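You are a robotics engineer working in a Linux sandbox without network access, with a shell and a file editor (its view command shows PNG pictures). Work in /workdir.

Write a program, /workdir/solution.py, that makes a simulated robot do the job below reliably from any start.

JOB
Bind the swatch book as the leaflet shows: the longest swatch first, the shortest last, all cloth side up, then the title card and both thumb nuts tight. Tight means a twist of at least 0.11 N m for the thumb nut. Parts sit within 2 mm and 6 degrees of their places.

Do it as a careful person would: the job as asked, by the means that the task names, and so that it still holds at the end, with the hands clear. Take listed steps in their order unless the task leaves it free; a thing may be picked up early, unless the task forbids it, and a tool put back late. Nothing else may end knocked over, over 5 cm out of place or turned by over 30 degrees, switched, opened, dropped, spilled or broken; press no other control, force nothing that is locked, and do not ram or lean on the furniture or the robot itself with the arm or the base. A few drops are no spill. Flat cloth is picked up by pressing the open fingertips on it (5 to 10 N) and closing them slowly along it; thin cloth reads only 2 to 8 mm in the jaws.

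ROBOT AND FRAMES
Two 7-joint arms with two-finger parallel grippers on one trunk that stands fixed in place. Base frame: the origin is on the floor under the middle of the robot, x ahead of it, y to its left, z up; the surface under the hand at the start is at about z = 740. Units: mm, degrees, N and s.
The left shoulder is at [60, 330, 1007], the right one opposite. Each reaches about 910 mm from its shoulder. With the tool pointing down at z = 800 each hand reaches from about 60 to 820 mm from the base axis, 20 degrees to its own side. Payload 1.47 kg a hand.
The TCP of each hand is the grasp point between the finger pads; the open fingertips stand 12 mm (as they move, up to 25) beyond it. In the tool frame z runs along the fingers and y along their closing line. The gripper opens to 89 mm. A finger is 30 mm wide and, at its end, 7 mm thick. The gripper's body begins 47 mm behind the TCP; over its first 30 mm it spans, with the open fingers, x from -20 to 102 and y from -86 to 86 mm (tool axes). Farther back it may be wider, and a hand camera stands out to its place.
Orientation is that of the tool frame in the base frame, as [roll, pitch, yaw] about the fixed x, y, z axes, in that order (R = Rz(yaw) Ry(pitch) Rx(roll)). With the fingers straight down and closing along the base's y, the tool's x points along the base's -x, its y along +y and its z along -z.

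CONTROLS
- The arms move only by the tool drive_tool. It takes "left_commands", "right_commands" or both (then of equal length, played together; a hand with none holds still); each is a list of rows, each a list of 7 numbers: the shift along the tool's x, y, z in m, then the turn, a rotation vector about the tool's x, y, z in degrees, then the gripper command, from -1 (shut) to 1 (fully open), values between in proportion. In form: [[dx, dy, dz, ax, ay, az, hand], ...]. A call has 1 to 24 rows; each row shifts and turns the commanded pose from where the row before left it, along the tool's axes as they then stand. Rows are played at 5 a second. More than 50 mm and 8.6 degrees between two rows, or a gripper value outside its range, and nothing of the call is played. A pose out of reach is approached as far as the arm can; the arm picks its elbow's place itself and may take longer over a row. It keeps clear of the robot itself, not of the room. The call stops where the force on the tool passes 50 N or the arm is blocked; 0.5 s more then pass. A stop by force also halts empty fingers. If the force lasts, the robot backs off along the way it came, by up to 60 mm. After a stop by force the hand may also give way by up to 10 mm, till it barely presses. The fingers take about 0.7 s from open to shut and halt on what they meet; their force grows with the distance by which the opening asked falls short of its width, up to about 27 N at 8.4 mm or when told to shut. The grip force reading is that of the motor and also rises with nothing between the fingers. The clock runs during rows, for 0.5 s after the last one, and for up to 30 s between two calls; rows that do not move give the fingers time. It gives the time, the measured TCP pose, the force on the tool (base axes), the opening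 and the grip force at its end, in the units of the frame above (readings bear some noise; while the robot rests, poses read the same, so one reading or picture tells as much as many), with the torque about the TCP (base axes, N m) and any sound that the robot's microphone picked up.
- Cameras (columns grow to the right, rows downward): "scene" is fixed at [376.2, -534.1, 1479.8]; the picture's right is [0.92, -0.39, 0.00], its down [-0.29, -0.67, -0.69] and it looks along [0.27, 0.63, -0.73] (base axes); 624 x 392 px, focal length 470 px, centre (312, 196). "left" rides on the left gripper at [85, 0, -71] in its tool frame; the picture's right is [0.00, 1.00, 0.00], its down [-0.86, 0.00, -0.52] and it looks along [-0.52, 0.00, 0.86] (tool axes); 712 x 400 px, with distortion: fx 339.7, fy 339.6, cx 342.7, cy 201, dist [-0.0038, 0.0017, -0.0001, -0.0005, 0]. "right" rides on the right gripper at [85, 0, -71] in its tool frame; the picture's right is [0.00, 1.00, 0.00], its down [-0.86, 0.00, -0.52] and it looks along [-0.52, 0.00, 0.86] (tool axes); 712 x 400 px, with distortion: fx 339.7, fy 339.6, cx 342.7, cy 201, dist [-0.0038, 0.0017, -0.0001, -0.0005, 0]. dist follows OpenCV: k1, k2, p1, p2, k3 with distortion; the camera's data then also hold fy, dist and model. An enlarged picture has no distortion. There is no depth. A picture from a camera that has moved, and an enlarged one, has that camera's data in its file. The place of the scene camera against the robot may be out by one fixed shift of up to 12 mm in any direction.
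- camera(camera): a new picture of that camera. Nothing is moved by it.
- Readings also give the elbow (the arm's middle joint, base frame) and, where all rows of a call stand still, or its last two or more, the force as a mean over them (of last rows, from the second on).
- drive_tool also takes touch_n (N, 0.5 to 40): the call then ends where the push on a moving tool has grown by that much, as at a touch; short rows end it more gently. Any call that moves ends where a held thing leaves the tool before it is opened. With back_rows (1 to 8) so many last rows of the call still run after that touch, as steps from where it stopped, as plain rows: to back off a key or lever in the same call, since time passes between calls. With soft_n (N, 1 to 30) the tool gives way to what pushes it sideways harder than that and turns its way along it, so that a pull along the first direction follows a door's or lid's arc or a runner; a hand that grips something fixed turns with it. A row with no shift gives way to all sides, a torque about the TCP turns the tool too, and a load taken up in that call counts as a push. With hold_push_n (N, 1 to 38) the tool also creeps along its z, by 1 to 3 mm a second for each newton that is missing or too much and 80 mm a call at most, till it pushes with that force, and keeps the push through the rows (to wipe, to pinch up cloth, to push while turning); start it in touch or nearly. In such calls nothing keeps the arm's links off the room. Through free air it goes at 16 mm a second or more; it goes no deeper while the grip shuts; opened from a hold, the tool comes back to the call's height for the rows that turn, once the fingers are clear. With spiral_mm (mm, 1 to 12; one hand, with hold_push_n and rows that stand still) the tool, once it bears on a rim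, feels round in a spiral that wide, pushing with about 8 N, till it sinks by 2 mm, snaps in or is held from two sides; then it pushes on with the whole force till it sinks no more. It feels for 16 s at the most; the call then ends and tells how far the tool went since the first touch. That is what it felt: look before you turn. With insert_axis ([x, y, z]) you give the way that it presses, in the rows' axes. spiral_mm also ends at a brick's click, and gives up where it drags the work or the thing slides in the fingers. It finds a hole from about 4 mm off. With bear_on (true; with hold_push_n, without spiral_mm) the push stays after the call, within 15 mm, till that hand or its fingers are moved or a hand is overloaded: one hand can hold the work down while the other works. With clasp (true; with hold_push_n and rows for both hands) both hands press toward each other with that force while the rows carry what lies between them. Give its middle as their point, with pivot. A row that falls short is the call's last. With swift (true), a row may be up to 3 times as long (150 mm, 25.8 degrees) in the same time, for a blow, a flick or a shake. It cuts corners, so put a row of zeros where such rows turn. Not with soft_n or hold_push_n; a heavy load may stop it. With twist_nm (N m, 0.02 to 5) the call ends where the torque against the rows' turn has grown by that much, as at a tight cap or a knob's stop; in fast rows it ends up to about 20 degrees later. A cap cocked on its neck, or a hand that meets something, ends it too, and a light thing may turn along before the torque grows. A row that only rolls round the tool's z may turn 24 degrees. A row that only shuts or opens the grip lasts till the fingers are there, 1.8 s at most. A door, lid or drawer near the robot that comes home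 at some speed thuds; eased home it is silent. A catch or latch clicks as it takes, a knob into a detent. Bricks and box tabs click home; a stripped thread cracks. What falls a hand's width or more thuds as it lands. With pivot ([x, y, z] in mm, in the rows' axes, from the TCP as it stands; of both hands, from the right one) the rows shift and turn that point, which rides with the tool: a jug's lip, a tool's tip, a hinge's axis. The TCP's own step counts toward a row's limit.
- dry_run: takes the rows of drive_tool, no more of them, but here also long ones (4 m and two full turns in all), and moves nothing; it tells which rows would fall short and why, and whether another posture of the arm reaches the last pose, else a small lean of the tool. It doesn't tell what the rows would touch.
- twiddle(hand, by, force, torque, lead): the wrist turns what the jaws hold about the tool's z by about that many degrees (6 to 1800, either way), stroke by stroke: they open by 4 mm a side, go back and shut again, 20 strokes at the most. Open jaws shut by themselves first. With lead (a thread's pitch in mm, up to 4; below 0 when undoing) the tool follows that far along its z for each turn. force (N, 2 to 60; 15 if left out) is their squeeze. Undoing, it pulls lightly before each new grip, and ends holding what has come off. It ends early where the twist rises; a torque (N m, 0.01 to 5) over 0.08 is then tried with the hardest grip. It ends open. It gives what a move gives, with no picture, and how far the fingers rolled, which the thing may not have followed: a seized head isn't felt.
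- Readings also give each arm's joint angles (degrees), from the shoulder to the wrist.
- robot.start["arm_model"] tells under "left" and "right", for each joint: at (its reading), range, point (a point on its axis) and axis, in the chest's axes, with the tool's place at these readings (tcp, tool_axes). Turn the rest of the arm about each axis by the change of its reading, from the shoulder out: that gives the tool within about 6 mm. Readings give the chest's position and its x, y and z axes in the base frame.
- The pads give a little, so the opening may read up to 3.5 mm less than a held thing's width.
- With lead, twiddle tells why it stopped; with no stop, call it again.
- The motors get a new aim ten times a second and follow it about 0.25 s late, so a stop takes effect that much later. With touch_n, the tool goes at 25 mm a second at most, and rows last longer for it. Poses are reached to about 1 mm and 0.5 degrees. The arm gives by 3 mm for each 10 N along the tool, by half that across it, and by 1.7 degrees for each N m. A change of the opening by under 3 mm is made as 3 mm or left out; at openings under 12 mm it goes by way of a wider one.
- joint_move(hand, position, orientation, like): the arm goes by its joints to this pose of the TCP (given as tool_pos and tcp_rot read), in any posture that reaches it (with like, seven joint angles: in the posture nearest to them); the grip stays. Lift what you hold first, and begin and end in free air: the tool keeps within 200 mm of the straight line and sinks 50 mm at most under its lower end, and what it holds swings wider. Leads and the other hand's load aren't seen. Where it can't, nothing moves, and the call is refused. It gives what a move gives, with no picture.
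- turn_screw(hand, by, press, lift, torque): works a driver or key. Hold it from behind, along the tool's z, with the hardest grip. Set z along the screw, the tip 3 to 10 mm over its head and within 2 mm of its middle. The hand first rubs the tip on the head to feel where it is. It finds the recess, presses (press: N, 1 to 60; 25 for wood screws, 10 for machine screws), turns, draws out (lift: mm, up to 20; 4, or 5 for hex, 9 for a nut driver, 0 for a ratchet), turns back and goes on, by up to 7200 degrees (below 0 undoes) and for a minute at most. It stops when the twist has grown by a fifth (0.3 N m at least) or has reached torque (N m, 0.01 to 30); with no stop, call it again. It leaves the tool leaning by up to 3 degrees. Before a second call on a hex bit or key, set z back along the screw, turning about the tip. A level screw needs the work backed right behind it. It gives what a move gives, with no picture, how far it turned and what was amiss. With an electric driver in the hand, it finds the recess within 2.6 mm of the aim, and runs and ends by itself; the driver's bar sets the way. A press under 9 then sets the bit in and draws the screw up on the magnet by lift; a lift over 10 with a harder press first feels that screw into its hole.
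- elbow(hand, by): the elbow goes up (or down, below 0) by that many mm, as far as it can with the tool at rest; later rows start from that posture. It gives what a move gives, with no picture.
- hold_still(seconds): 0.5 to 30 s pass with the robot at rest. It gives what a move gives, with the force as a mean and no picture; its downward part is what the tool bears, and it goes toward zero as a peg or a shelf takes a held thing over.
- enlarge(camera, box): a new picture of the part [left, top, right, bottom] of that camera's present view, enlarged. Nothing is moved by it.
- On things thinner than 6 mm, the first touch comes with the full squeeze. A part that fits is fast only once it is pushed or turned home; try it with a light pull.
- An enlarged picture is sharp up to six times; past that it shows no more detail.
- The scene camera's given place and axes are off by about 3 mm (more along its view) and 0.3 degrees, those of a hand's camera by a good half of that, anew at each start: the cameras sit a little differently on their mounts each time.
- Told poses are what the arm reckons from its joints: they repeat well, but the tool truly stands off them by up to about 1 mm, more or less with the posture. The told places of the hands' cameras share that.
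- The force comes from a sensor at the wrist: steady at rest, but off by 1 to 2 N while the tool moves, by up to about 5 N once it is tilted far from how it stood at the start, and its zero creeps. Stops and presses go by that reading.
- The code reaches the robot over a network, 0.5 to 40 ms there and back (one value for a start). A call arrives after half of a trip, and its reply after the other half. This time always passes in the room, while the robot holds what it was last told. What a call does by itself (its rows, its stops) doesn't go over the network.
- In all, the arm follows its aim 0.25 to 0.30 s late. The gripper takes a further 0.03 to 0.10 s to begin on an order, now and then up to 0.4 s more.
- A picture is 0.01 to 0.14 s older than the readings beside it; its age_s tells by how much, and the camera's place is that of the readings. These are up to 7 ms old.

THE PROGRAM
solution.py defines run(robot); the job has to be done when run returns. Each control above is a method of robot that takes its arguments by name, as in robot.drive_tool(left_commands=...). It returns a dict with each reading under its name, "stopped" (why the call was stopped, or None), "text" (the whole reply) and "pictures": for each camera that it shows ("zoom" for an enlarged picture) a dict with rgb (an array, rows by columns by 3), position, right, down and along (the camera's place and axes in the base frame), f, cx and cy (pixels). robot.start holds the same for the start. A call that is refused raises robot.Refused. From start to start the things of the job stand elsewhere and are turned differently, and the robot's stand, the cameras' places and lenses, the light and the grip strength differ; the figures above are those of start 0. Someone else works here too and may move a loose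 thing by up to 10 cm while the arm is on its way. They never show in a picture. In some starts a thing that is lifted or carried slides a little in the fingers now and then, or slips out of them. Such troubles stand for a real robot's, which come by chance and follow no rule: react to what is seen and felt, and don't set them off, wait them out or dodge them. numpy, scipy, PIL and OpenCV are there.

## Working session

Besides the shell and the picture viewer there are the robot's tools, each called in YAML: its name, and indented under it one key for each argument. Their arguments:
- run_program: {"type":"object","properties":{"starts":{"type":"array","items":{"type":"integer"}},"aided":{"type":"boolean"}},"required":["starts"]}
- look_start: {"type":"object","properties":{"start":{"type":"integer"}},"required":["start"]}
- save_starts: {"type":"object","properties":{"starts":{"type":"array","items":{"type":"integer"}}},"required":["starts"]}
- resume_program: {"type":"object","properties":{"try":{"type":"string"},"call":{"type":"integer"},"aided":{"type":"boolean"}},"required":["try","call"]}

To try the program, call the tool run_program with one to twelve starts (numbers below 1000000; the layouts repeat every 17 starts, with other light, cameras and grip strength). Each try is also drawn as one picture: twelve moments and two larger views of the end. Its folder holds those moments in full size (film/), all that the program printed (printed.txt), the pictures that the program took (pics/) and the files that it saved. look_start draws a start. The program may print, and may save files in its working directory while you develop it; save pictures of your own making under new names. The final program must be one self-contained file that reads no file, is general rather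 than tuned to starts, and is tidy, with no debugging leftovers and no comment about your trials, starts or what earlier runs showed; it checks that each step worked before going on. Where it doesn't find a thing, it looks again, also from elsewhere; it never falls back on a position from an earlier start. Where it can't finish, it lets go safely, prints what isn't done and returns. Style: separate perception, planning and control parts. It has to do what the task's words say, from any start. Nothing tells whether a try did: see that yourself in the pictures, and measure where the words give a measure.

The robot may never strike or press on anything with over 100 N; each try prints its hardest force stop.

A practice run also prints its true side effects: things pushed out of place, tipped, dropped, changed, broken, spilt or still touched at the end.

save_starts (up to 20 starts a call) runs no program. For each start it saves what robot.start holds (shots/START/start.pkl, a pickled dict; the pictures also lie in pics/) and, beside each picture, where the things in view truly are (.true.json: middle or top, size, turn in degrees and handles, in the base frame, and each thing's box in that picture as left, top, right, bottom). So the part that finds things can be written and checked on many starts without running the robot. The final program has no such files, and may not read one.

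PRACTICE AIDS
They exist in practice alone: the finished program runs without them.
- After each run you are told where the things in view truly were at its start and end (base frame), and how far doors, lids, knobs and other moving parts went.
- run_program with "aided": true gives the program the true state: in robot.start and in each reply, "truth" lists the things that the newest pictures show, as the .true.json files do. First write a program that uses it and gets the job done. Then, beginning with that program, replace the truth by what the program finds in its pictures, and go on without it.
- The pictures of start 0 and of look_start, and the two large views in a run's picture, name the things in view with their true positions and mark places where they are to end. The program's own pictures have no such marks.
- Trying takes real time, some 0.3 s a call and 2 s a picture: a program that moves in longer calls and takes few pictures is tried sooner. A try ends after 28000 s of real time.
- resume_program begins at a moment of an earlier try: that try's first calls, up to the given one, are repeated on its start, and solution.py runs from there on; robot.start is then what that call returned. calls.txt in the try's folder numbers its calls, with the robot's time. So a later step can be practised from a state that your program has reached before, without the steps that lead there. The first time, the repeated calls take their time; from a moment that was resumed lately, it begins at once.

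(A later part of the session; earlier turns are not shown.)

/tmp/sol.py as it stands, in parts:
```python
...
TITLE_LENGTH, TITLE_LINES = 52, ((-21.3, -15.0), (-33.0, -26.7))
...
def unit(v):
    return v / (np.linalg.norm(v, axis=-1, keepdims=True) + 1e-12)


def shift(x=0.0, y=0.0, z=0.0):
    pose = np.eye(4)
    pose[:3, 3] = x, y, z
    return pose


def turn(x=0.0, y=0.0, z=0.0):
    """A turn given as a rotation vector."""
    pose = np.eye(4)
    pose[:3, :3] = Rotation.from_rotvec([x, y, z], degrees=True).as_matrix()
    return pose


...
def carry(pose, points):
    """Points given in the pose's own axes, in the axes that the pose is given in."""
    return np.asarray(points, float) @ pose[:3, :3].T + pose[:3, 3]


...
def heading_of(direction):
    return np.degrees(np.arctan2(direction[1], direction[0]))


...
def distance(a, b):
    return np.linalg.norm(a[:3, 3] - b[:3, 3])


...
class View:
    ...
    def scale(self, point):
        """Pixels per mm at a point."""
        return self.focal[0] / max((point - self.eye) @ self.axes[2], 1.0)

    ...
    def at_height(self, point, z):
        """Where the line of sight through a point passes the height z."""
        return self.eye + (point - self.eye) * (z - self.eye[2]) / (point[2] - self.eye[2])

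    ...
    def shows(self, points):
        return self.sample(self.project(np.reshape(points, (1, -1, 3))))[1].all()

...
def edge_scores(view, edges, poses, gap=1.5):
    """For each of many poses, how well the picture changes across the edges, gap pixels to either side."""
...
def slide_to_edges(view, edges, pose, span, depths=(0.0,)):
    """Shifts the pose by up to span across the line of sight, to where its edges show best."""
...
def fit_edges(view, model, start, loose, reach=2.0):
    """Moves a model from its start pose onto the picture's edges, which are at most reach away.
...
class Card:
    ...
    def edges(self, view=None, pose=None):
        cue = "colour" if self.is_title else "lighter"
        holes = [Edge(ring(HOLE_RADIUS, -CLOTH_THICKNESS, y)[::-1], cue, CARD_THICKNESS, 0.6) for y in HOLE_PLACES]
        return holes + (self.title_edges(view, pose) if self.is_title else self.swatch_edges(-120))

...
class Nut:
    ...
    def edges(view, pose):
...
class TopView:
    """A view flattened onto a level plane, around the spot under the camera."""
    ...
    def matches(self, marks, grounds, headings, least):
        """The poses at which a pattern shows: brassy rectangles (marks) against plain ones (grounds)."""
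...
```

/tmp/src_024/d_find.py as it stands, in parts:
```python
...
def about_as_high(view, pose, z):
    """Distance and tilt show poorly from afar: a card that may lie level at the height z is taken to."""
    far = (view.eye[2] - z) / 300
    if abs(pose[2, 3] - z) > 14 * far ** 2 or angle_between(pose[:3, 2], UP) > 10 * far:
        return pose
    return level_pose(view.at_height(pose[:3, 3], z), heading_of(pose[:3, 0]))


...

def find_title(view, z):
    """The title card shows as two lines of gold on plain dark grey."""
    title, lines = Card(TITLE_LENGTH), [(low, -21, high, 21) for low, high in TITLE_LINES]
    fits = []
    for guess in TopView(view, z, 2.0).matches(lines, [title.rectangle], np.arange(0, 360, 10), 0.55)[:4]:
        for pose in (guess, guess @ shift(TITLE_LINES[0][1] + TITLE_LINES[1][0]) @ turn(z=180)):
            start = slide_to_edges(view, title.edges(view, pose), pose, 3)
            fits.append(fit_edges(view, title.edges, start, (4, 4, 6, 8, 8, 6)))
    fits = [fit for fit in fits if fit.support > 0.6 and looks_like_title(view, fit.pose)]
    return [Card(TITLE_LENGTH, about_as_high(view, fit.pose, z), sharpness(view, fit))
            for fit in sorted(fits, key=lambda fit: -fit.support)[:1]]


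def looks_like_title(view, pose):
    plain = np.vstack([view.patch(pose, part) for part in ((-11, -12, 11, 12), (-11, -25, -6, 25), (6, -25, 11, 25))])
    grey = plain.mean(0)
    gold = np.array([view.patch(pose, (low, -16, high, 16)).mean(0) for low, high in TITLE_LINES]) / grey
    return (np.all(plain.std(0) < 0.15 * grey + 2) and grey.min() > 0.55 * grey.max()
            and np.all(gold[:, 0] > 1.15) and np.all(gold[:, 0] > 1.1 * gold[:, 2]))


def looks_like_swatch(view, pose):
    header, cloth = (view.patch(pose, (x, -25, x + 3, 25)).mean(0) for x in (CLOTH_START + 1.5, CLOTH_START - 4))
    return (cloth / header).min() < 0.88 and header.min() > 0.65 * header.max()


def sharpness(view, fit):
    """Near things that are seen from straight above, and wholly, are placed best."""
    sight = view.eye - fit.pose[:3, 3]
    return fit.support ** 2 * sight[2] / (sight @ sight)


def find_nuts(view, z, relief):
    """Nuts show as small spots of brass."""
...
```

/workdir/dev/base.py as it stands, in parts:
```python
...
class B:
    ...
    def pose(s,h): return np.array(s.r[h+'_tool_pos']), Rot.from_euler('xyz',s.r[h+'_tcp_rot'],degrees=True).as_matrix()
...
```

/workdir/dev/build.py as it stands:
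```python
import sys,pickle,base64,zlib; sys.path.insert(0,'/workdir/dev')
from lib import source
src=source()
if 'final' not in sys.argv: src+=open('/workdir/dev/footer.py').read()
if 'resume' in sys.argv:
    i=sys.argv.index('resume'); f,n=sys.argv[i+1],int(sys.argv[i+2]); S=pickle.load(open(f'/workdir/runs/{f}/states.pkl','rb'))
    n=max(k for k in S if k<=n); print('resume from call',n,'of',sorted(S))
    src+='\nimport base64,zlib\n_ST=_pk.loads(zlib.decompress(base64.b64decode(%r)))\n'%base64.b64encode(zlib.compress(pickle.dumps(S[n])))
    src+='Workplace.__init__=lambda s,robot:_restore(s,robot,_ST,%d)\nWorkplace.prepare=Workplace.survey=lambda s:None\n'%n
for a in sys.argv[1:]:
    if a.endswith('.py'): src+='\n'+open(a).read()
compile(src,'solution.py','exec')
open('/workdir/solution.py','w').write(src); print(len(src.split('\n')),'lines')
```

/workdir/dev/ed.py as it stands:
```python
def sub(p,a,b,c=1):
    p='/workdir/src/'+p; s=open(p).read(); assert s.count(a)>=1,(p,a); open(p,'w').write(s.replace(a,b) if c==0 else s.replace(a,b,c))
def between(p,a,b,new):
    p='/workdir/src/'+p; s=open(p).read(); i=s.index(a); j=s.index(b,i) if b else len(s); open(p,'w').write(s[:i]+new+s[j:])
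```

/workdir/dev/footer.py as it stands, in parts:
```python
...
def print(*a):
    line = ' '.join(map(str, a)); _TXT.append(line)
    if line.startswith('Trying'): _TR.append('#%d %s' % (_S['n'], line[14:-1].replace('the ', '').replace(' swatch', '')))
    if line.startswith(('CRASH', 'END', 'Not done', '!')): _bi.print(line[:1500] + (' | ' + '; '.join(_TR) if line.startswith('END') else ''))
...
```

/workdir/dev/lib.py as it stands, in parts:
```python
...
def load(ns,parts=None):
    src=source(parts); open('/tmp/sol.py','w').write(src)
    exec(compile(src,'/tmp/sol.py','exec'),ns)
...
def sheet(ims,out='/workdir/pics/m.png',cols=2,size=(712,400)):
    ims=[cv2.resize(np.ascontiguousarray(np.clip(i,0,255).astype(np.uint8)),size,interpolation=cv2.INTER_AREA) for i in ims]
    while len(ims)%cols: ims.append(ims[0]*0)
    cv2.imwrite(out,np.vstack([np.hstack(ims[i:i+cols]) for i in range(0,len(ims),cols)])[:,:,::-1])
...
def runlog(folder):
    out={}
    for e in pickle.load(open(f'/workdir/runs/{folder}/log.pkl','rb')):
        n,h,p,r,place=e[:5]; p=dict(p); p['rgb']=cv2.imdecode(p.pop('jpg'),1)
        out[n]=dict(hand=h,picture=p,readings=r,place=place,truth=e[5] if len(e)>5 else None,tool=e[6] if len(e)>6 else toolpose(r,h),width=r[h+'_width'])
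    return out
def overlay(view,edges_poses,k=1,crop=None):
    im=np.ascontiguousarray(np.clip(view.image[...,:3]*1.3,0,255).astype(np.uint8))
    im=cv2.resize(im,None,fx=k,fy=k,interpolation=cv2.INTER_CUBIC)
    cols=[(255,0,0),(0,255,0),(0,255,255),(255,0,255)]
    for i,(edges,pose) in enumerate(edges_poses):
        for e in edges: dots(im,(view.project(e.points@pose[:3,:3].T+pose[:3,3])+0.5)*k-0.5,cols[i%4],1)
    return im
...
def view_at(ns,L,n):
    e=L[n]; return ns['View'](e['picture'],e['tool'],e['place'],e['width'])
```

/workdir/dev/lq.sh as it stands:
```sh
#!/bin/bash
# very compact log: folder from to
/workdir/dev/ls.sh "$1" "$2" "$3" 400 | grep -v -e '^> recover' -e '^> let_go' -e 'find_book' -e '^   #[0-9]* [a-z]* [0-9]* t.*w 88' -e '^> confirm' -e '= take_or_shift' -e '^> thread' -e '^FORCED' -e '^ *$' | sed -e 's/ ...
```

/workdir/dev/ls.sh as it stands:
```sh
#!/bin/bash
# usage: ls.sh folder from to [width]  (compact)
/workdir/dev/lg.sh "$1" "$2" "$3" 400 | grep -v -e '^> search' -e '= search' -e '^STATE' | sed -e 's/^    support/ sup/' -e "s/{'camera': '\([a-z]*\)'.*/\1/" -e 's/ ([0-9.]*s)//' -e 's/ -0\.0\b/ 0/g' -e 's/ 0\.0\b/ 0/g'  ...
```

View /workdir/pics/m.png

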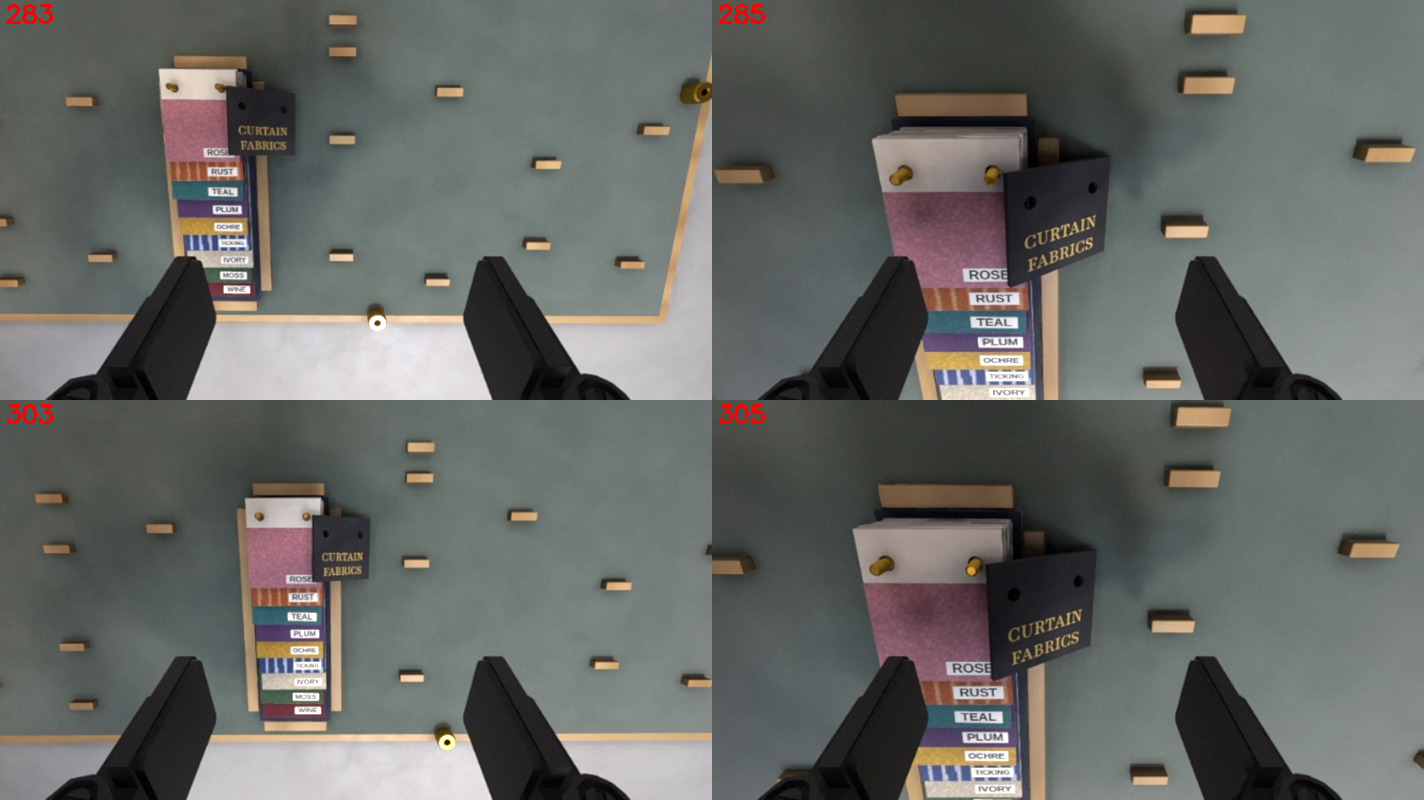

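```bash
cd /workdir && cat > dev/t_title.py <<'E'
import sys,time; sys.path.insert(0,'/workdir/dev')
from lib import *
load(globals())
L=runlog('026_start16')
title, lines = Card(TITLE_LENGTH), [(low, -21, high, 21) for low, high in TITLE_LINES]
z=759.7
for n in sorted(L):
    if n<273: continue
    v=view_at(globals(),L,n)
    if not v.shows(np.array([[630,139,768.]])): continue
    top=TopView(v,z,2.0)
    out=[]
    for least in (0.65,0.55,0.45,0.35):
        G=top.matches(lines,[title.rectangle],np.arange(0,360,10),least)
        P=[carry(g,(-24,0,0)) for g in G]
        t=v.at_height(np.array([626,139,769.]),z)
        i=[k for k,p in enumerate(P) if np.linalg.norm(p-t)<12]
        out.append('%.2f:%d/%s'%(least,len(G),i and (i[0],round(heading_of(G[i[0]][:3,0])),np.round(P[i[0]]-t)[:2])))
    print(n,np.round(v.eye),*out)
E
python dev/t_title.py
```

```text
273 [ 626.  183. 1052.] 0.65:1/(0, 0, array([ 0., -4.])) 0.55:3/(0, 0, array([ 0., -4.])) 0.45:17/(0, 0, array([ 0., -4.])) 0.35:30/(0, 0, array([ 0., -4.]))
275 [ 628.  183. 1052.] 0.65:1/(0, 0, array([ 0., -4.])) 0.55:3/(0, 0, array([ 0., -4.])) 0.45:18/(0, 0, array([ 0., -4.])) 0.35:30/(0, 0, array([ 0., -4.]))
277 [ 739.  184. 1052.] 0.65:1/(0, 20, array([-0., -0.])) 0.55:3/(0, 20, array([-0., -0.])) 0.45:19/(0, 20, array([-0., -0.])) 0.35:27/(0, 20, array([-0., -0.]))
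279 [ 628.  294. 1052.] 0.65:0/[] 0.55:2/[] 0.45:16/(3, -10, array([-1., -7.])) 0.35:31/(3, -10, array([-1., -7.]))
283 [ 628.   75. 1052.] 0.65:2/(0, 0, array([-1.,  1.])) 0.55:4/(0, 0, array([-1.,  1.])) 0.45:17/(0, 0, array([-1.,  1.])) 0.35:26/(0, 0, array([-1.,  1.]))
285 [702. 141. 913.] 0.65:1/(0, 20, array([-0., -1.])) 0.55:2/(0, 20, array([-0., -1.])) 0.45:6/(0, 20, array([-0., -1.])) 0.35:11/(0, 20, array([-0., -1.]))
287 [ 626.  184. 1051.] 0.65:1/(0, 0, array([-1., -5.])) 0.55:3/(0, 0, array([-1., -5.])) 0.45:16/(0, 0, array([-1., -5.])) 0.35:29/(0, 0, array([-1., -5.]))
289 [ 646.  142. 1052.] 0.65:2/(0, 0, array([-0., -3.])) 0.55:5/(0, 0, array([-0., -3.])) 0.45:18/(0, 0, array([-0., -3.])) 0.35:27/(0, 0, array([-0., -3.]))
291 [ 756.  143. 1052.] 0.65:1/(0, 20, array([ 0., -2.])) 0.55:4/(0, 20, array([ 0., -2.])) 0.45:14/(0, 20, array([ 0., -2.])) 0.35:28/(0, 20, array([ 0., -2.]))
293 [ 646.  253. 1052.] 0.65:1/[] 0.55:4/(2, 0, array([-1., -7.])) 0.45:17/(2, 0, array([-1., -7.])) 0.35:26/(2, 0, array([-1., -7.]))
295 [ 535.  142. 1052.] 0.65:1/[] 0.55:4/[] 0.45:17/[] 0.35:20/[]
297 [ 645.   32. 1053.] 0.65:1/(0, 0, array([0., 2.])) 0.55:3/(0, 0, array([0., 2.])) 0.45:21/(0, 0, array([0., 2.])) 0.35:29/(0, 0, array([0., 2.]))
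299 [704. 143. 912.] 0.65:1/(0, 20, array([-1., -2.])) 0.55:2/(0, 20, array([-1., -2.])) 0.45:5/(0, 20, array([-1., -2.])) 0.35:10/(0, 20, array([-1., -2.]))
301 [ 624.  184. 1052.] 0.65:2/(0, 0, array([-0., -4.])) 0.55:3/(0, 0, array([-0., -4.])) 0.45:17/(0, 0, array([-0., -4.])) 0.35:28/(0, 0, array([-0., -4.]))
303 [ 648.  139. 1052.] 0.65:2/(0, 0, array([-1., -2.])) 0.55:4/(0, 0, array([-1., -2.])) 0.45:15/(0, 0, array([-1., -2.])) 0.35:25/(0, 0, array([-1., -2.]))
305 [699. 136. 913.] 0.65:1/(0, 20, array([-0., -1.])) 0.55:3/(0, 20, array([-0., -1.])) 0.45:5/(0, 20, array([-0., -1.])) 0.35:10/(0, 20, array([-0., -1.]))
307 [ 626.  183. 1052.] 0.65:2/(0, 0, array([-1., -4.])) 0.55:3/(0, 0, array([-1., -4.])) 0.45:17/(0, 0, array([-1., -4.])) 0.35:29/(0, 0, array([-1., -4.]))
309 [ 643.  135. 1052.] 0.65:2/(0, 0, array([-1., -2.])) 0.55:4/(0, 0, array([-1., -2.])) 0.45:17/(0, 0, array([-1., -2.])) 0.35:26/(0, 0, array([-1., -2.]))
311 [699. 135. 912.] 0.65:1/(0, 20, array([-1., -0.])) 0.55:3/(0, 20, array([-1., -0.])) 0.45:4/(0, 20, array([-1., -0.])) 0.35:10/(0, 20, array([-1., -0.]))
313 [ 626.  183. 1052.] 0.65:2/(0, 0, array([-1., -5.])) 0.55:3/(0, 0, array([-1., -5.])) 0.45:17/(0, 0, array([-1., -5.])) 0.35:28/(0, 0, array([-1., -5.]))
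315 [ 643.  135. 1051.] 0.65:2/(0, 0, array([-1., -3.])) 0.55:4/(0, 0, array([-1., -3.])) 0.45:16/(0, 0, array([-1., -3.])) 0.35:27/(0, 0, array([-1., -3.]))
317 [699. 136. 913.] 0.65:1/(0, 20, array([-2.,  1.])) 0.55:2/(0, 20, array([-2.,  1.])) 0.45:5/(0, 20, array([-2.,  1.])) 0.35:10/(0, 20, array([-2.,  1.]))
319 [ 626.  183. 1051.] 0.65:2/(0, 0, array([-1., -5.])) 0.55:3/(0, 0, array([-1., -5.])) 0.45:19/(0, 0, array([-1., -5.])) 0.35:30/(0, 0, array([-1., -5.]))
321 [ 643.  135. 1052.] 0.65:2/(0, 0, array([-1., -3.])) 0.55:4/(0, 0, array([-1., -3.])) 0.45:20/(0, 0, array([-1., -3.])) 0.35:29/(0, 0, array([-1., -3.]))
323 [699. 136. 913.] 0.65:1/(0, 20, array([-0., -1.])) 0.55:2/(0, 20, array([-0., -1.])) 0.45:6/(0, 20, array([-0., -1.])) 0.35:9/(0, 20, array([-0., -1.]))
325 [ 626.  183. 1052.] 0.65:2/(0, 0, array([-2., -4.])) 0.55:3/(0, 0, array([-2., -4.])) 0.45:17/(0, 0, array([-2., -4.])) 0.35:30/(0, 0, array([-2., -4.]))
327 [ 643.  135. 1052.] 0.65:2/(0, 0, array([-0., -2.])) 0.55:5/(0, 0, array([-0., -2.])) 0.45:18/(0, 0, array([-0., -2.])) 0.35:26/(0, 0, array([-0., -2.]))
329 [ 753.  136. 1052.] 0.65:1/(0, 20, array([ 0., -1.])) 0.55:4/(0, 20, array([ 0., -1.])) 0.45:14/(0, 20, array([ 0., -1.])) 0.35:29/(0, 20, array([ 0., -1.]))
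331 [ 636.  141. 1006.] 0.65:2/(0, 0, array([ 0., -2.])) 0.55:5/(0, 0, array([ 0., -2.])) 0.45:11/(0, 0, array([ 0., -2.])) 0.35:21/(0, 0, array([ 0., -2.]))
333 [ 573.  127. 1005.] 0.65:2/(0, -10, array([-0.,  0.])) 0.55:5/(0, -10, array([-0.,  0.])) 0.45:15/(0, -10, array([-0.,  0.])) 0.35:18/(0, -10, array([-0.,  0.]))
335 [ 698.  155. 1005.] 0.65:1/(0, 10, array([ 0., -2.])) 0.55:3/(0, 10, array([ 0., -2.])) 0.45:11/(0, 10, array([ 0., -2.])) 0.35:17/(0, 10, array([ 0., -2.]))
337 [ 646.  176. 1006.] 0.65:2/(0, 0, array([-1., -6.])) 0.55:3/(0, 0, array([-1., -6.])) 0.45:15/(0, 0, array([-1., -6.])) 0.35:23/(0, 0, array([-1., -6.]))
339 [ 616.  105. 1005.] 0.65:2/(0, 0, array([0., 1.])) 0.55:4/(0, 0, array([0., 1.])) 0.45:13/(0, 0, array([0., 1.])) 0.35:21/(0, 0, array([0., 1.]))
341 [ 676.  247. 1006.] 0.65:0/[] 0.55:5/(4, 10, array([ 0., -6.])) 0.45:17/(4, 10, array([ 0., -6.])) 0.35:21/(4, 10, array([ 0., -6.]))
343 [704. 139. 911.] 0.65:1/(0, 20, array([-0., -2.])) 0.55:2/(0, 20, array([-0., -2.])) 0.45:5/(0, 20, array([-0., -2.])) 0.35:10/(0, 20, array([-0., -2.]))
345 [ 625.  183. 1052.] 0.65:2/(0, 0, array([-0., -4.])) 0.55:3/(0, 0, array([-0., -4.])) 0.45:18/(0, 0, array([-0., -4.])) 0.35:29/(0, 0, array([-0., -4.]))
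347 [ 648.  138. 1053.] 0.65:2/(0, 0, array([-0., -1.])) 0.55:5/(0, 0, array([-0., -1.])) 0.45:17/(0, 0, array([-0., -1.])) 0.35:25/(0, 0, array([-0., -1.]))
349 [ 758.  138. 1052.] 0.65:1/(0, 20, array([-2.,  1.])) 0.55:2/(0, 20, array([-2.,  1.])) 0.45:15/(0, 20, array([-2.,  1.])) 0.35:29/(0, 20, array([-2.,  1.]))
351 [ 648.  249. 1052.] 0.65:1/[] 0.55:4/(1, 0, array([-1., -9.])) 0.45:18/(1, 0, array([-1., -9.])) 0.35:27/(1, 0, array([-1., -9.]))
353 [ 538.  139. 1052.] 0.65:1/[] 0.55:3/[] 0.45:17/[] 0.35:22/[]
355 [ 648.   28. 1052.] 0.65:1/(0, 0, array([-0.,  1.])) 0.55:3/(0, 0, array([-0.,  1.])) 0.45:20/(0, 0, array([-0.,  1.])) 0.35:26/(0, 0, array([-0.,  1.]))
357 [704. 143. 913.] 0.65:1/(0, 20, array([-0., -1.])) 0.55:2/(0, 20, array([-0., -1.])) 0.45:5/(0, 20, array([-0., -1.])) 0.35:12/(0, 20, array([-0., -1.]))
359 [ 626.  182. 1053.] 0.65:2/(0, 0, array([-0., -4.])) 0.55:3/(0, 0, array([-0., -4.])) 0.45:19/(0, 0, array([-0., -4.])) 0.35:29/(0, 0, array([-0., -4.]))
361 [ 648.  138. 1052.] 0.65:2/(0, 0, array([-1., -3.])) 0.55:5/(0, 0, array([-1., -3.])) 0.45:16/(0, 0, array([-1., -3.])) 0.35:24/(0, 0, array([-1., -3.]))
363 [ 758.  140. 1053.] 0.65:1/(0, 20, array([ 0., -2.])) 0.55:3/(0, 20, array([ 0., -2.])) 0.45:17/(0, 20, array([ 0., -2.])) 0.35:32/(0, 20, array([ 0., -2.]))
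365 [ 648.  250. 1052.] 0.65:1/[] 0.55:4/(1, 0, array([ 0., -8.])) 0.45:14/(1, 0, array([ 0., -8.])) 0.35:23/(1, 0, array([ 0., -8.]))
367 [ 539.  139. 1053.] 0.65:1/[] 0.55:3/[] 0.45:18/[] 0.35:22/[]
369 [ 648.   29. 1053.] 0.65:1/(0, 0, array([0., 1.])) 0.55:3/(0, 0, array([0., 1.])) 0.45:20/(0, 0, array([0., 1.])) 0.35:25/(0, 0, array([0., 1.]))
371 [702. 144. 912.] 0.65:1/(0, 20, array([ 0., -1.])) 0.55:2/(0, 20, array([ 0., -1.])) 0.45:8/(0, 20, array([ 0., -1.])) 0.35:11/(0, 20, array([ 0., -1.]))
373 [ 626.  184. 1052.] 0.65:2/(0, 0, array([-0., -4.])) 0.55:3/(0, 0, array([-0., -4.])) 0.45:18/(0, 0, array([-0., -4.])) 0.35:29/(0, 0, array([-0., -4.]))
375 [ 648.  140. 1052.] 0.65:2/(0, 0, array([ 0., -1.])) 0.55:4/(0, 0, array([ 0., -1.])) 0.45:16/(0, 0, array([ 0., -1.])) 0.35:24/(0, 0, array([ 0., -1.]))
377 [699. 134. 912.] 0.65:1/(0, 20, array([ 0., -1.])) 0.55:2/(0, 20, array([ 0., -1.])) 0.45:6/(0, 20, array([ 0., -1.])) 0.35:11/(0, 20, array([ 0., -1.]))
379 [ 626.  185. 1052.] 0.65:2/(0, 0, array([-1., -5.])) 0.55:3/(0, 0, array([-1., -5.])) 0.45:16/(0, 0, array([-1., -5.])) 0.35:28/(0, 0, array([-1., -5.]))
381 [ 643.  135. 1052.] 0.65:2/(0, 0, array([-1., -2.])) 0.55:5/(0, 0, array([-1., -2.])) 0.45:18/(0, 0, array([-1., -2.])) 0.35:27/(0, 0, array([-1., -2.]))
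383 [ 752.  136. 1051.] 0.65:1/(0, 20, array([-1.,  1.])) 0.55:3/(0, 20, array([-1.,  1.])) 0.45:17/(0, 20, array([-1.,  1.])) 0.35:30/(0, 20, array([-1.,  1.]))
385 [ 643.  246. 1052.] 0.65:1/[] 0.55:3/(1, 0, array([-1., -7.])) 0.45:17/(1, 0, array([-1., -7.])) 0.35:25/(1, 0, array([-1., -7.]))
387 [ 533.  136. 1053.] 0.65:1/[] 0.55:4/[] 0.45:17/[] 0.35:23/[]
389 [ 643.   26. 1051.] 0.65:1/(0, 0, array([-1.,  2.])) 0.55:3/(0, 0, array([-1.,  2.])) 0.45:20/(0, 0, array([-1.,  2.])) 0.35:27/(0, 0, array([-1.,  2.]))
391 [700. 140. 913.] 0.65:1/(0, 20, array([-1., -0.])) 0.55:2/(0, 20, array([-1., -0.])) 0.45:5/(0, 20, array([-1., -0.])) 0.35:8/(0, 20, array([-1., -0.]))
```

```bash
cd /workdir && python - <<'E'
import sys; sys.path.insert(0,'dev')
from ed import *
between('d_find.py','def find_title(view, z):','def looks_like_title(','''def find_title(view, z):
    """The title card shows as two lines of gold on plain dark grey. It may lean against something."""
    def likeliest(starts, least):
        fits = [fit_edges(view, title.edges, slide_to_edges(view, title.edges(view, start), start, 3),
                          (4, 4, 6, 8, 8, 6)) for start in starts]
        fits = [fit for fit in fits if fit.support > least and looks_like_title(view, fit.pose)]
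        return max(fits, key=lambda fit: fit.support, default=None)

    title, lines = Card(TITLE_LENGTH), [(low, -21, high, 21) for low, high in TITLE_LINES]
    lettering = np.array([np.mean(TITLE_LINES), 0, 0])
    guesses = [guess @ shift(*lettering) @ turn(z=half) @ shift(*-lettering)
               for guess in TopView(view, z, 2.0).matches(lines, [title.rectangle], np.arange(0, 360, 10), 0.55)[:4]
               for half in (0, 180)]
    fit = likeliest(guesses, 0.6)
    if not fit or fit.support < 0.9:
        starts = [pose for guess in guesses[:2] for pose in best_leans(view, title, guess, lettering)]
        fit = likeliest(starts, max(fit.support + 0.05, 0.8) if fit else 0.8) or fit
    return [Card(TITLE_LENGTH, about_as_high(view, fit.pose, z), sharpness(view, fit))] if fit else []


def best_leans(view, card, level, point):
    """The likeliest of the poses that show a point of a card, and the line across it there, as a level one does."""
    spot = carry(level, point)
    axis = unit(np.cross(level[:3, 1], view.eye - spot))
    tilts = [turn(*roll * axis) @ shift(*-spot) @ level @ shift(*point) @ turn(z=swivel) @ turn(y=pitch)
             for roll, swivel, pitch in product(range(-56, 57, 8), (-3, 3), range(-40, 41, 10))]
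    places = [shift(*view.at_height(spot, spot[2] + height)) for height in range(-8, 33, 8)]
    poses = np.concatenate([place @ np.array(tilts) @ shift(*-point) for place in places])
    scores = edge_scores(view, card.edges(view, level), poses, max(1.5, 1.5 * view.scale(spot)))
    return poses[np.argsort(-scores)[:3]]


''')
E
cat > dev/t_title.py <<'E'
import sys,time; sys.path.insert(0,'/workdir/dev')
from lib import *
load(globals())
L=runlog('026_start16')
z=759.7
for n in sorted(L):
    if n<273 or n>345: continue
    v=view_at(globals(),L,n)
    t=time.time(); F=find_title(v,z); t=time.time()-t
    print(n,np.round(v.eye),'%.1fs'%t,[(np.round(carry(c.pose,(-12,0,-1.5)),1),np.round(Rotation.from_matrix(c.pose[:3,:3]).as_euler('xyz',degrees=True)),round(fit_edges(v,c.edges,c.pose,(4,4,6,8,8,6)).support,2)) for c in F])
E
python dev/t_title.py
```

```text
273 [ 626.  183. 1052.] 0.7s []
275 [ 628.  183. 1052.] 0.7s [(array([637.4, 139.5, 768.3]), array([37.,  1., -1.]), np.float64(0.94))]
277 [ 739.  184. 1052.] 0.7s [(array([635.9, 139.1, 764.1]), array([36.,  1., -1.]), np.float64(0.93))]
279 [ 628.  294. 1052.] 0.6s []
281 [ 518.  183. 1053.] 0.7s []
283 [ 628.   75. 1052.] 0.7s [(array([637.7, 139.6, 767.4]), array([37.,  1., -1.]), np.float64(0.96))]
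285 [702. 141. 913.] 0.4s [(array([637.5, 139. , 767.8]), array([38.,  1., -1.]), np.float64(0.95))]
287 [ 626.  184. 1051.] 0.6s []
289 [ 646.  142. 1052.] 0.7s [(array([637.5, 139.4, 767.1]), array([38.,  1., -1.]), np.float64(0.96))]
291 [ 756.  143. 1052.] 0.7s [(array([635. , 139.5, 762.8]), array([36.,  1., -1.]), np.float64(0.93))]
293 [ 646.  253. 1052.] 0.7s []
295 [ 535.  142. 1052.] 0.7s []
297 [ 645.   32. 1053.] 0.7s [(array([638.2, 142.5, 763.2]), array([ 9., -4., -3.]), np.float64(0.8))]
299 [704. 143. 912.] 0.4s [(array([637.6, 138.8, 768.1]), array([38.,  1., -1.]), np.float64(0.97))]
301 [ 624.  184. 1052.] 0.7s []
303 [ 648.  139. 1052.] 0.7s [(array([637.7, 139.2, 768.3]), array([38.,  1., -1.]), np.float64(0.97))]
305 [699. 136. 913.] 0.5s [(array([637.6, 138.8, 768. ]), array([38.,  1., -1.]), np.float64(0.95))]
307 [ 626.  183. 1052.] 0.6s [(array([637.5, 139.5, 768.3]), array([38.,  1., -1.]), np.float64(0.95))]
309 [ 643.  135. 1052.] 0.7s [(array([637.8, 139.4, 768.2]), array([38.,  2., -1.]), np.float64(0.98))]
311 [699. 135. 912.] 0.5s [(array([637.8, 139.1, 767.8]), array([38.,  1., -1.]), np.float64(0.96))]
313 [ 626.  183. 1052.] 0.7s [(array([637.3, 139.6, 770.2]), array([38.,  1., -1.]), np.float64(0.95))]
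315 [ 643.  135. 1051.] 0.7s [(array([637.7, 139.3, 768.7]), array([38.,  1., -1.]), np.float64(0.96))]
317 [699. 136. 913.] 0.4s [(array([637.9, 138.7, 768.5]), array([38.,  1., -1.]), np.float64(0.95))]
319 [ 626.  183. 1051.] 0.7s []
321 [ 643.  135. 1052.] 0.7s [(array([637.5, 139.3, 768. ]), array([38.,  2., -1.]), np.float64(0.96))]
323 [699. 136. 913.] 0.4s [(array([637.4, 139.2, 767.8]), array([38.,  1., -1.]), np.float64(0.97))]
325 [ 626.  183. 1052.] 0.7s [(array([637.4, 139.5, 768.2]), array([38.,  1., -1.]), np.float64(0.95))]
327 [ 643.  135. 1052.] 0.7s [(array([637.7, 139.3, 768.3]), array([38.,  1., -1.]), np.float64(0.97))]
329 [ 753.  136. 1052.] 0.7s [(array([636.4, 139.4, 765.7]), array([37.,  0., -1.]), np.float64(0.95))]
331 [ 636.  141. 1006.] 0.6s [(array([637.8, 139.3, 767.8]), array([38.,  1., -1.]), np.float64(0.95))]
333 [ 573.  127. 1005.] 0.7s []
335 [ 698.  155. 1005.] 0.6s [(array([637.5, 139.1, 767.2]), array([38.,  1., -1.]), np.float64(0.99))]
337 [ 646.  176. 1006.] 0.6s []
339 [ 616.  105. 1005.] 0.6s [(array([637.7, 139.3, 767.3]), array([38.,  1., -1.]), np.float64(0.99))]
341 [ 676.  247. 1006.] 0.6s []
343 [704. 139. 911.] 0.4s [(array([637.5, 139. , 767.9]), array([38.,  1., -1.]), np.float64(0.95))]
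345 [ 625.  183. 1052.] 0.7s [(array([637.4, 139.6, 767.3]), array([37.,  1., -1.]), np.float64(0.96))]
```

```bash
cd /workdir && cat > dev/t_title2.py <<'E'
import sys,time; sys.path.insert(0,'/workdir/dev')
from lib import *
from multiprocessing import Pool
load(globals())
OLD={}
exec(''.join(open(f).read()+'\n\n' for f in sorted(glob.glob('/tmp/src_024/*.py'))),OLD)
def one(run):
    L=runlog(run); out=[]; cnt=0
    for n in sorted(L):
        if 'dist' not in L[n]['picture']: continue
        v=view_at(globals(),L,n); cnt+=1
        a=OLD['find_title'](v,760.); b=find_title(v,760.)
        if len(a)!=len(b) or (a and distance(a[0].pose,b[0].pose)>0.5):
            f=lambda F:[(np.round(c.pose[:3,3],1).tolist(),np.round(Rotation.from_matrix(c.pose[:3,:3]).as_euler('xyz',degrees=True)).tolist(),round(c.sharpness*300,2)) for c in F]
            out.append('%s #%d old %s new %s'%(run,n,f(a),f(b)))
    return cnt,out
runs=[r.split('/')[-1] for r in sorted(glob.glob('/workdir/runs/02[346]_*'))]
runs=[r for r in runs if r!='026_start16']
with Pool(4) as p:
    R=p.map(one,runs)
print(sum(c for c,_ in R),'views')
for _,o in R: print(*o,sep='\n',end='\n' if o else '')
E
nproc; OMP_NUM_THREADS=1 timeout 560 python dev/t_title2.py
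```

```text
2
447 views
023_start29 #214 old [([668.5, 129.7, 760.0], [0.0, 0.0, 1.0], np.float64(0.5))] new [([663.2, 134.9, 794.9], [-1.0, 18.0, -0.0], np.float64(0.96))]
023_start29 #218 old [] new [([664.1, 136.2, 782.0], [-2.0, -0.0, 0.0], np.float64(0.77))]
024_start32 #6 old [] new [([773.7, 72.9, 760.0], [0.0, 0.0, 1.0], np.float64(0.82))]
026_start13 #12 old [([724.4, 73.3, 760.0], [0.0, 0.0, 0.0], np.float64(0.57))] new [([725.1, 73.1, 760.0], [0.0, 0.0, 1.0], np.float64(0.73))]
026_start13 #125 old [] new [([455.0, 194.8, 744.1], [4.0, 40.0, -175.0], np.float64(0.6))]
026_start15 #323 old [([713.4, 201.5, 760.0], [0.0, 0.0, -1.0], np.float64(0.37))] new [([715.6, 183.1, 783.3], [0.0, -0.0, 0.0], np.float64(0.61))]
026_start2 #227 old [([678.5, 46.7, 760.0], [0.0, 0.0, -0.0], np.float64(0.86))] new [([673.5, 47.9, 752.7], [-0.0, -3.0, -0.0], np.float64(1.5))]
```

```bash
cd /workdir && python - <<'E'
import sys; sys.path.insert(0,'/workdir/dev')
from ed import *
sub('d_find.py','max(fit.support + 0.05, 0.8) if fit else 0.8)','max(fit.support + 0.05 if fit else 0, 0.88))')
from lib import *
load(globals())
ims=[]
for run,n in (('023_start29',214),('026_start13',125),('026_start2',227),('026_start15',323)):
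    L=runlog(run); v=view_at(globals(),L,n); F=find_title(v,760.)
    print(run,n,[(np.round(carry(c.pose,(-12,0,-1.5)),1),round(fit_edges(v,c.edges,c.pose,(4,4,6,8,8,6)).support,2)) for c in F],[t for t in L[n]['truth'] or [] if 'title' in t['name']])
    ims.append(overlay(v,[(c.edges(v,c.pose),c.pose) for c in F]))
sheet(ims)
E
```

```text
023_start29 214 [(array([651.3, 134.9, 797.2]), np.float64(0.91))] []
026_start13 125 [] [{'name': 'title card', 'centre': [712.0, 74.0, 758.0], 'size': [58.0, 52.0, 3.0], 'yaw': -90.0, 'tilt': 0, 'foot_top_z': [757.0, 760.0]}]
026_start2 227 [(array([661.6,  47.9, 750.7]), np.float64(0.95))] [{'name': 'title card', 'centre': [662.0, 48.0, 750.0], 'size': [58.0, 52.0, 3.0], 'yaw': -90.0, 'tilt': 0, 'foot_top_z': [749.0, 752.0]}]
026_start15 323 [(array([703.6, 183. , 781.7]), np.float64(0.94))] [{'name': 'title card', 'centre': [702.0, 184.0, 781.0], 'size': [58.0, 52.0, 3.0], 'yaw': -90.0, 'tilt': 0, 'foot_top_z': [780.0, 783.0]}]
```

View /workdir/pics/m.png

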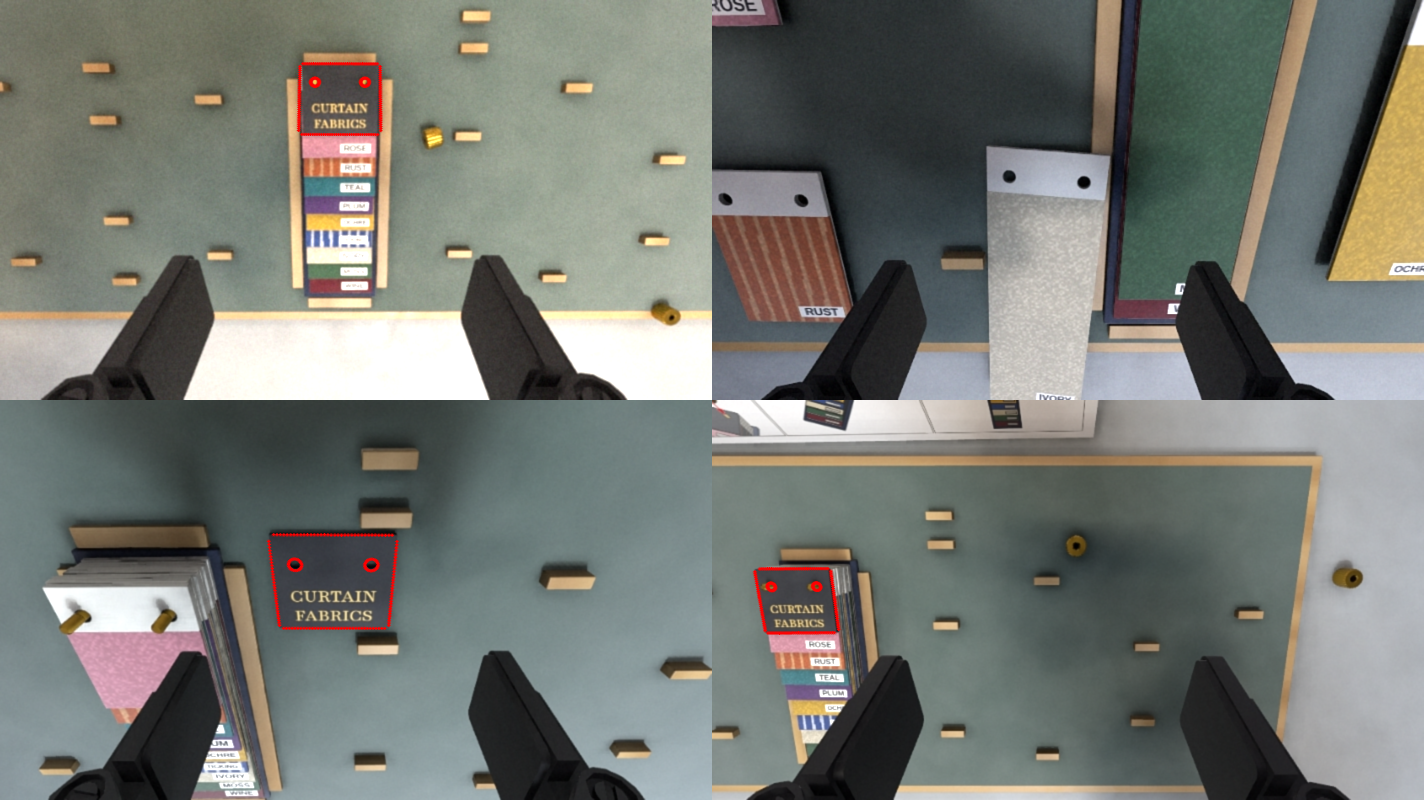

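```bash
cd /workdir && python dev/build.py resume 026_start16 283
```

```text
resume from call 283 of [24, 38, 51, 61, 84, 101, 117, 127, 131, 140, 154, 165, 182, 200, 218, 232, 246, 262, 283, 297, 303, 309, 315, 321, 341, 355, 369, 375, 389]
2076 lines
```

resume_program:
  try: "026_start16"
  call: 283
  aided: true

```text
start 16: the program ran to its end; ended at 877 s after 116 calls; force stops 0; side effects: none; picture: runs/027_start16/film.png
truly, at the start (base frame, mm): red swatch middle [584.0, -18.0, 758.0], turned -88.0 degrees; green swatch middle [592.0, 476.0, 758.0], turned -91.0 degrees; cream swatch middle [590.0, 294.0, 758.0], turned -89.0 degrees; blue swatch middle [578.0, -197.0, 758.0], turned -88.0 degrees; yellow swatch middle [576.0, 75.0, 758.0], turned -91.0 degrees; purple swatch middle [574.0, 564.0, 758.0], turned -89.0 degrees; teal swatch middle [572.0, -107.0, 758.0], turned -88.0 degrees; orange swatch middle [525.0, 385.0, 758.0], turned -91.0 degrees; pink swatch middle [663.0, 384.0, 758.0], turned -89.0 degrees; title card middle [712.0, 74.0, 758.0], turned -90.0 degrees; thumb nut middle [457.0, 40.0, 756.0], turned 32.0 degrees; thumb nut middle [666.0, -225.0, 756.0], turned -102.0 degrees; book back middle [578.0, 184.0, 770.0], turned -90.0 degrees; swatch work board middle [609.0, 184.0, 748.0], turned -90.0 degrees; swatch book leaflet middle [875.0, 184.0, 873.0], turned -89.0 degrees
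truly, at the end (base frame, mm): red swatch middle [575.0, 200.0, 754.0], turned -89.0 degrees; green swatch middle [582.0, 201.0, 757.0], turned -90.0 degrees; cream swatch middle [590.0, 200.0, 760.0], turned -89.0 degrees; blue swatch middle [599.0, 200.0, 763.0], turned -89.0 degrees; yellow swatch middle [606.0, 201.0, 766.0], turned -90.0 degrees; purple swatch middle [614.0, 201.0, 769.0], turned -89.0 degrees; teal swatch middle [622.0, 201.0, 772.0], turned -90.0 degrees; orange swatch middle [631.0, 201.0, 775.0], turned -89.0 degrees; pink swatch middle [638.0, 201.0, 778.0], turned -90.0 degrees; title card middle [647.0, 200.0, 781.0], turned -89.0 degrees; thumb nut middle [659.0, 183.0, 790.0], turned 13.0 degrees; thumb nut middle [659.0, 219.0, 790.0], turned -76.0 degrees
END 399 calls | #285 title card is no longer where it was; #298 title card is no longer where it was; #305 jaws missed title card
```

```bash
cd /workdir && python dev/build.py && dev/lq.sh 027_start16 284 345 220
```

```text
2071 lines
#285 pic   = loc 9 -> None sup 0.59
Trying again: the title card is no longer where it was.
#287 pic   = loc 5 -> <664.5 185.2 790.1|-0.0 -0.1 0> sup 0.86
> bind Card(52 <649.5 137.7 768.6|37.5 1.1 -1.2>)
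> take Card(52
#289 pic   = loc 9 -> <649.6 137.7 768.9|37.7 1.0 -1.2> sup 0.97
  = settled <649.7 137.7 769.2|38.6 0.4 -1.7>
  = choose_slide Card(52 <649.7 137.7 769.2|38.6 0.4 -1.7>) L [] -> Slide(left push o0 way[68.  2. -0.] c9.2 <590.2 137.3 789.3|180.0 0 2.0>)
> slide Card(52 <649.7 137.7 769.2|38.6 0.4 -1.7>) Slide(left push o0 way[68.  2. -0.] c9.2 <590.2 137.3 789.3|180.0 0 2.0>)
#291 L 2 [589.8 137.3 839.6] [-180.0 0 1.8] F [0.4 0 0.1] w 0  
#292 L 2 [590.0 137.4 803.6] [180.0 -0.1 2.3] F [0.2 -0.1 0] w 0  
#293 L feel3 [590.2 137.6 789.1] [180.0 -0.1 1.8] F [0.3 0 0.2] w 0  
#294 L {'touch_n': 4.199999999999999} [657.1 139.8 789.0] [180.0 -0.1 1.8] F [0.2 0 0.2] w 0  
#295 L feel6 [655.5 139.7 789.0] [180.0 -0.1 1.8] F [0.4 0.1 0.1] w 0  
#296 L 2 [655.4 139.7 829.9] [179.9 -0.2 1.8] F [0.3 0 0.1] w 0  
> take Card(52
#298 pic   = loc 9 -> None sup 0.55
Trying again: the title card is no longer where it was.
#300 pic   = loc 5 -> <664.5 185.2 790.1|-0.0 -0.1 0.1> sup 0.91
> bind Card(52 <705.5 128.1 757.1|8.6 -2.1 3.6>)
> take Card(52
#302 pic   = loc 9 -> <705.5 127.8 757.1|8.7 -1.8 3.6> sup 0.96
  = settled AS SEEN
> pick Grip(left tool<712.1 124.7 780.1|-170.4 -25.5 -0.3> d2.6 o64 c21.5 goal<723.8 76.5 759.7|0.0 0 -0.8>)
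#303 L 5 [711.9 124.8 785.6] [-170.6 -25.2 0] F [0.3 0.3 0.2] w 63.6  
#304 L feel6 [712.4 124.5 778.9] [-170.3 -25.5 -0.1] F [-0.3 0.6 2.4] w 63.6  
#305 L 2 [713.0 123.8 780.6] [-170.3 -25.8 -0.3] F [0.3 -0.4 4.4] w 0  
Trying again: the jaws missed the title card.
#306 L 2 [713.3 130.4 777.9] [-169.5 -25.4 -0.1] F [1.8 5.2 -1.5] w 64.0  
#307 L 2 [712.1 124.3 818.3] [-170.2 -25.6 -0.3] F [0.3 0.2 0.1] w 64.3  
#308 L 2 [713.2 130.7 818.3] [-169.4 -25.6 -0.1] F [0.3 0 0] w 64.3  
#310 pic   = loc 5 -> <660.2 201.9 790.1|-0.0 -0.1 0.4> sup 0.87
#312 pic   = loc 9 -> <658.7 200.6 790.1|0.0 0 0.3> sup 1.00
> bind Card(52 <704.2 144.9 757.0|8.7 -2.1 4.2>)
#314 pic > take Card(52
#316 pic   = loc 9 -> <703.0 146.8 755.1|2.9 -0.7 10.1> sup 0.92
  = settled <702.6 146.7 754.2|4.1 2.1 10.2>
> pick Grip(left tool<715.9 149.1 771.8|-180.0 -7.9 10.2> d3.5 o64 c11.4 goal<722.0 94.7 759.6|0.0 0 -0.2>)
#317 L 3 [716.4 148.6 779.5] [180.0 -7.9 10.3] F [0.2 0.1 0.2] w 64.0  
#318 L feel6 [716.1 149.4 771.0] [180.0 -7.9 10.4] F [0.9 -0.4 1.8] w 64.0  
#319 L 2 [716.6 149.1 772.5] [-180.0 -7.9 9.9] F [-1.0 0.3 5.0] w 58.0  
#320 L 2 [716.2 149.8 777.5] [-180.0 -7.9 9.9] F [0.2 0 -0.1] w 58.0  
> put_down <722.0 94.7 759.6|0.0 0 -0.2>
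#321 L 5 [734.8 95.3 814.7] [175.6 -10.1 0.6] F [0.2 0.2 0] w 58.0  
#322 L feel3 [734.8 96.8 798.3] [176.3 -10.2 0.5] F [0.3 0.1 0.1] w 58.0  
#323 L 2 [734.7 96.8 798.4] [176.3 -10.2 0.5] F [0.3 0.1 0.2] w 64.0  
#324 L 2 [734.8 96.4 838.3] [176.2 -10.0 0.5] F [0.3 0.1 -0.2] w 64.0  
> take Card(52
#326 pic   = loc 9 -> <722.9 95.6 760.5|0.1 -1.6 0.8> sup 1.00
  = settled <722.6 95.6 759.6|-0.0 0 0.8>
> pick Grip(left tool<705.3 95.4 775.4|180.0 -6.0 0.8> d7.0 o72 c0.3 goal<643.7 200.5 790.1|0.0 0 0.3>)
#327 L 3 [705.9 95.5 785.0] [180.0 -6.1 1.0] F [0.3 0.2 0.1] w 72.0  
#328 L feel6 [705.4 96.0 775.4] [180.0 -6.1 1.0] F [0.0 0.2 0] w 72.0  
#329 L 2 [705.4 96.0 775.6] [180.0 -6.1 1.0] F [0.3 0.1 0.1] w 58.0  
#330 L 9 [613.3 199.8 818.6] [-179.8 -5.9 0.5] F [0.2 0 0.1] w 58.0  
#331 pic   = loc 8 -> <631.2 199.9 802.9|1.4 0.7 0.2> sup 0.97
  = loc 5 -> <658.5 201.2 790.1|0.0 0 0.4> sup 1.00
#332 L 2 [641.1 201.3 817.0] [180.0 -6.0 0.6] F [0.2 0.1 0.2] w 58.0  
#333 L 2 [639.9 200.6 813.0] [180.0 -5.9 0.5] F [0.3 0.2 0.1] w 58.0  
#334 L 2 [640.7 201.3 813.1] [180.0 -6.0 0.6] F [0.3 0.2 0] w 58.0  
#335 L feel12 [640.1 200.8 803.2] [-180.0 -6.0 1.1] F [0.2 0.1 0] w 58.0  
#336 pic   = loc 3 -> <658.1 201.0 787.7|1.0 0.5 0.9> sup 0.95
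  = thread  -> True
#337 L 2 [640.1 200.8 803.3] [-180.0 -6.0 1.1] F [0.2 0.2 0.1] w 72.0  
#338 L 2 [640.6 200.7 843.5] [-180.0 -6.0 1.1] F [0.3 0.1 0] w 72.0  
#339 pic   = loc 3 -> <658.5 200.9 782.3|0.2 0.6 0.4> sup 1.00
> close -18.00
> take Nut(
#341 pic   = fit_nut Fit(<453.2 55.3 755.1|0.0 -0.1 0> 1.12)
  = settled <453.4 55.3 755.5|-0.0 0 0>
> pick_up Nut(<453.4 55.3 755.5|-0.0 0 0> Linf) Grip(left tool<453.4 55.3 777.6|180.0 0 0> d10.0 o31 c0.0 goal<658.7 183.2 797.1|0.0 0 0.4>)
#342 L 3 [452.7 55.1 790.8] [179.8 0.2 0] F [0.2 0.1 0.1] w 30.8  
#343 L feel6 [453.8 55.5 777.7] [179.9 0.2 0] F [0.3 0.1 0.2] w 30.8  
#344 L 2 [453.7 55.5 777.7] [-179.8 -0.1 0] F [0.2 0.1 0] w 16.4  
> set_on_post Nut(<453.4 55.3 755.5|-0.0 0 0> Linf) -18.00
#345 L 10 [635.5 181.9 827.8] [179.8 0.2 0.4] F [0.2 0.2 -0.1] w 16.4  
```

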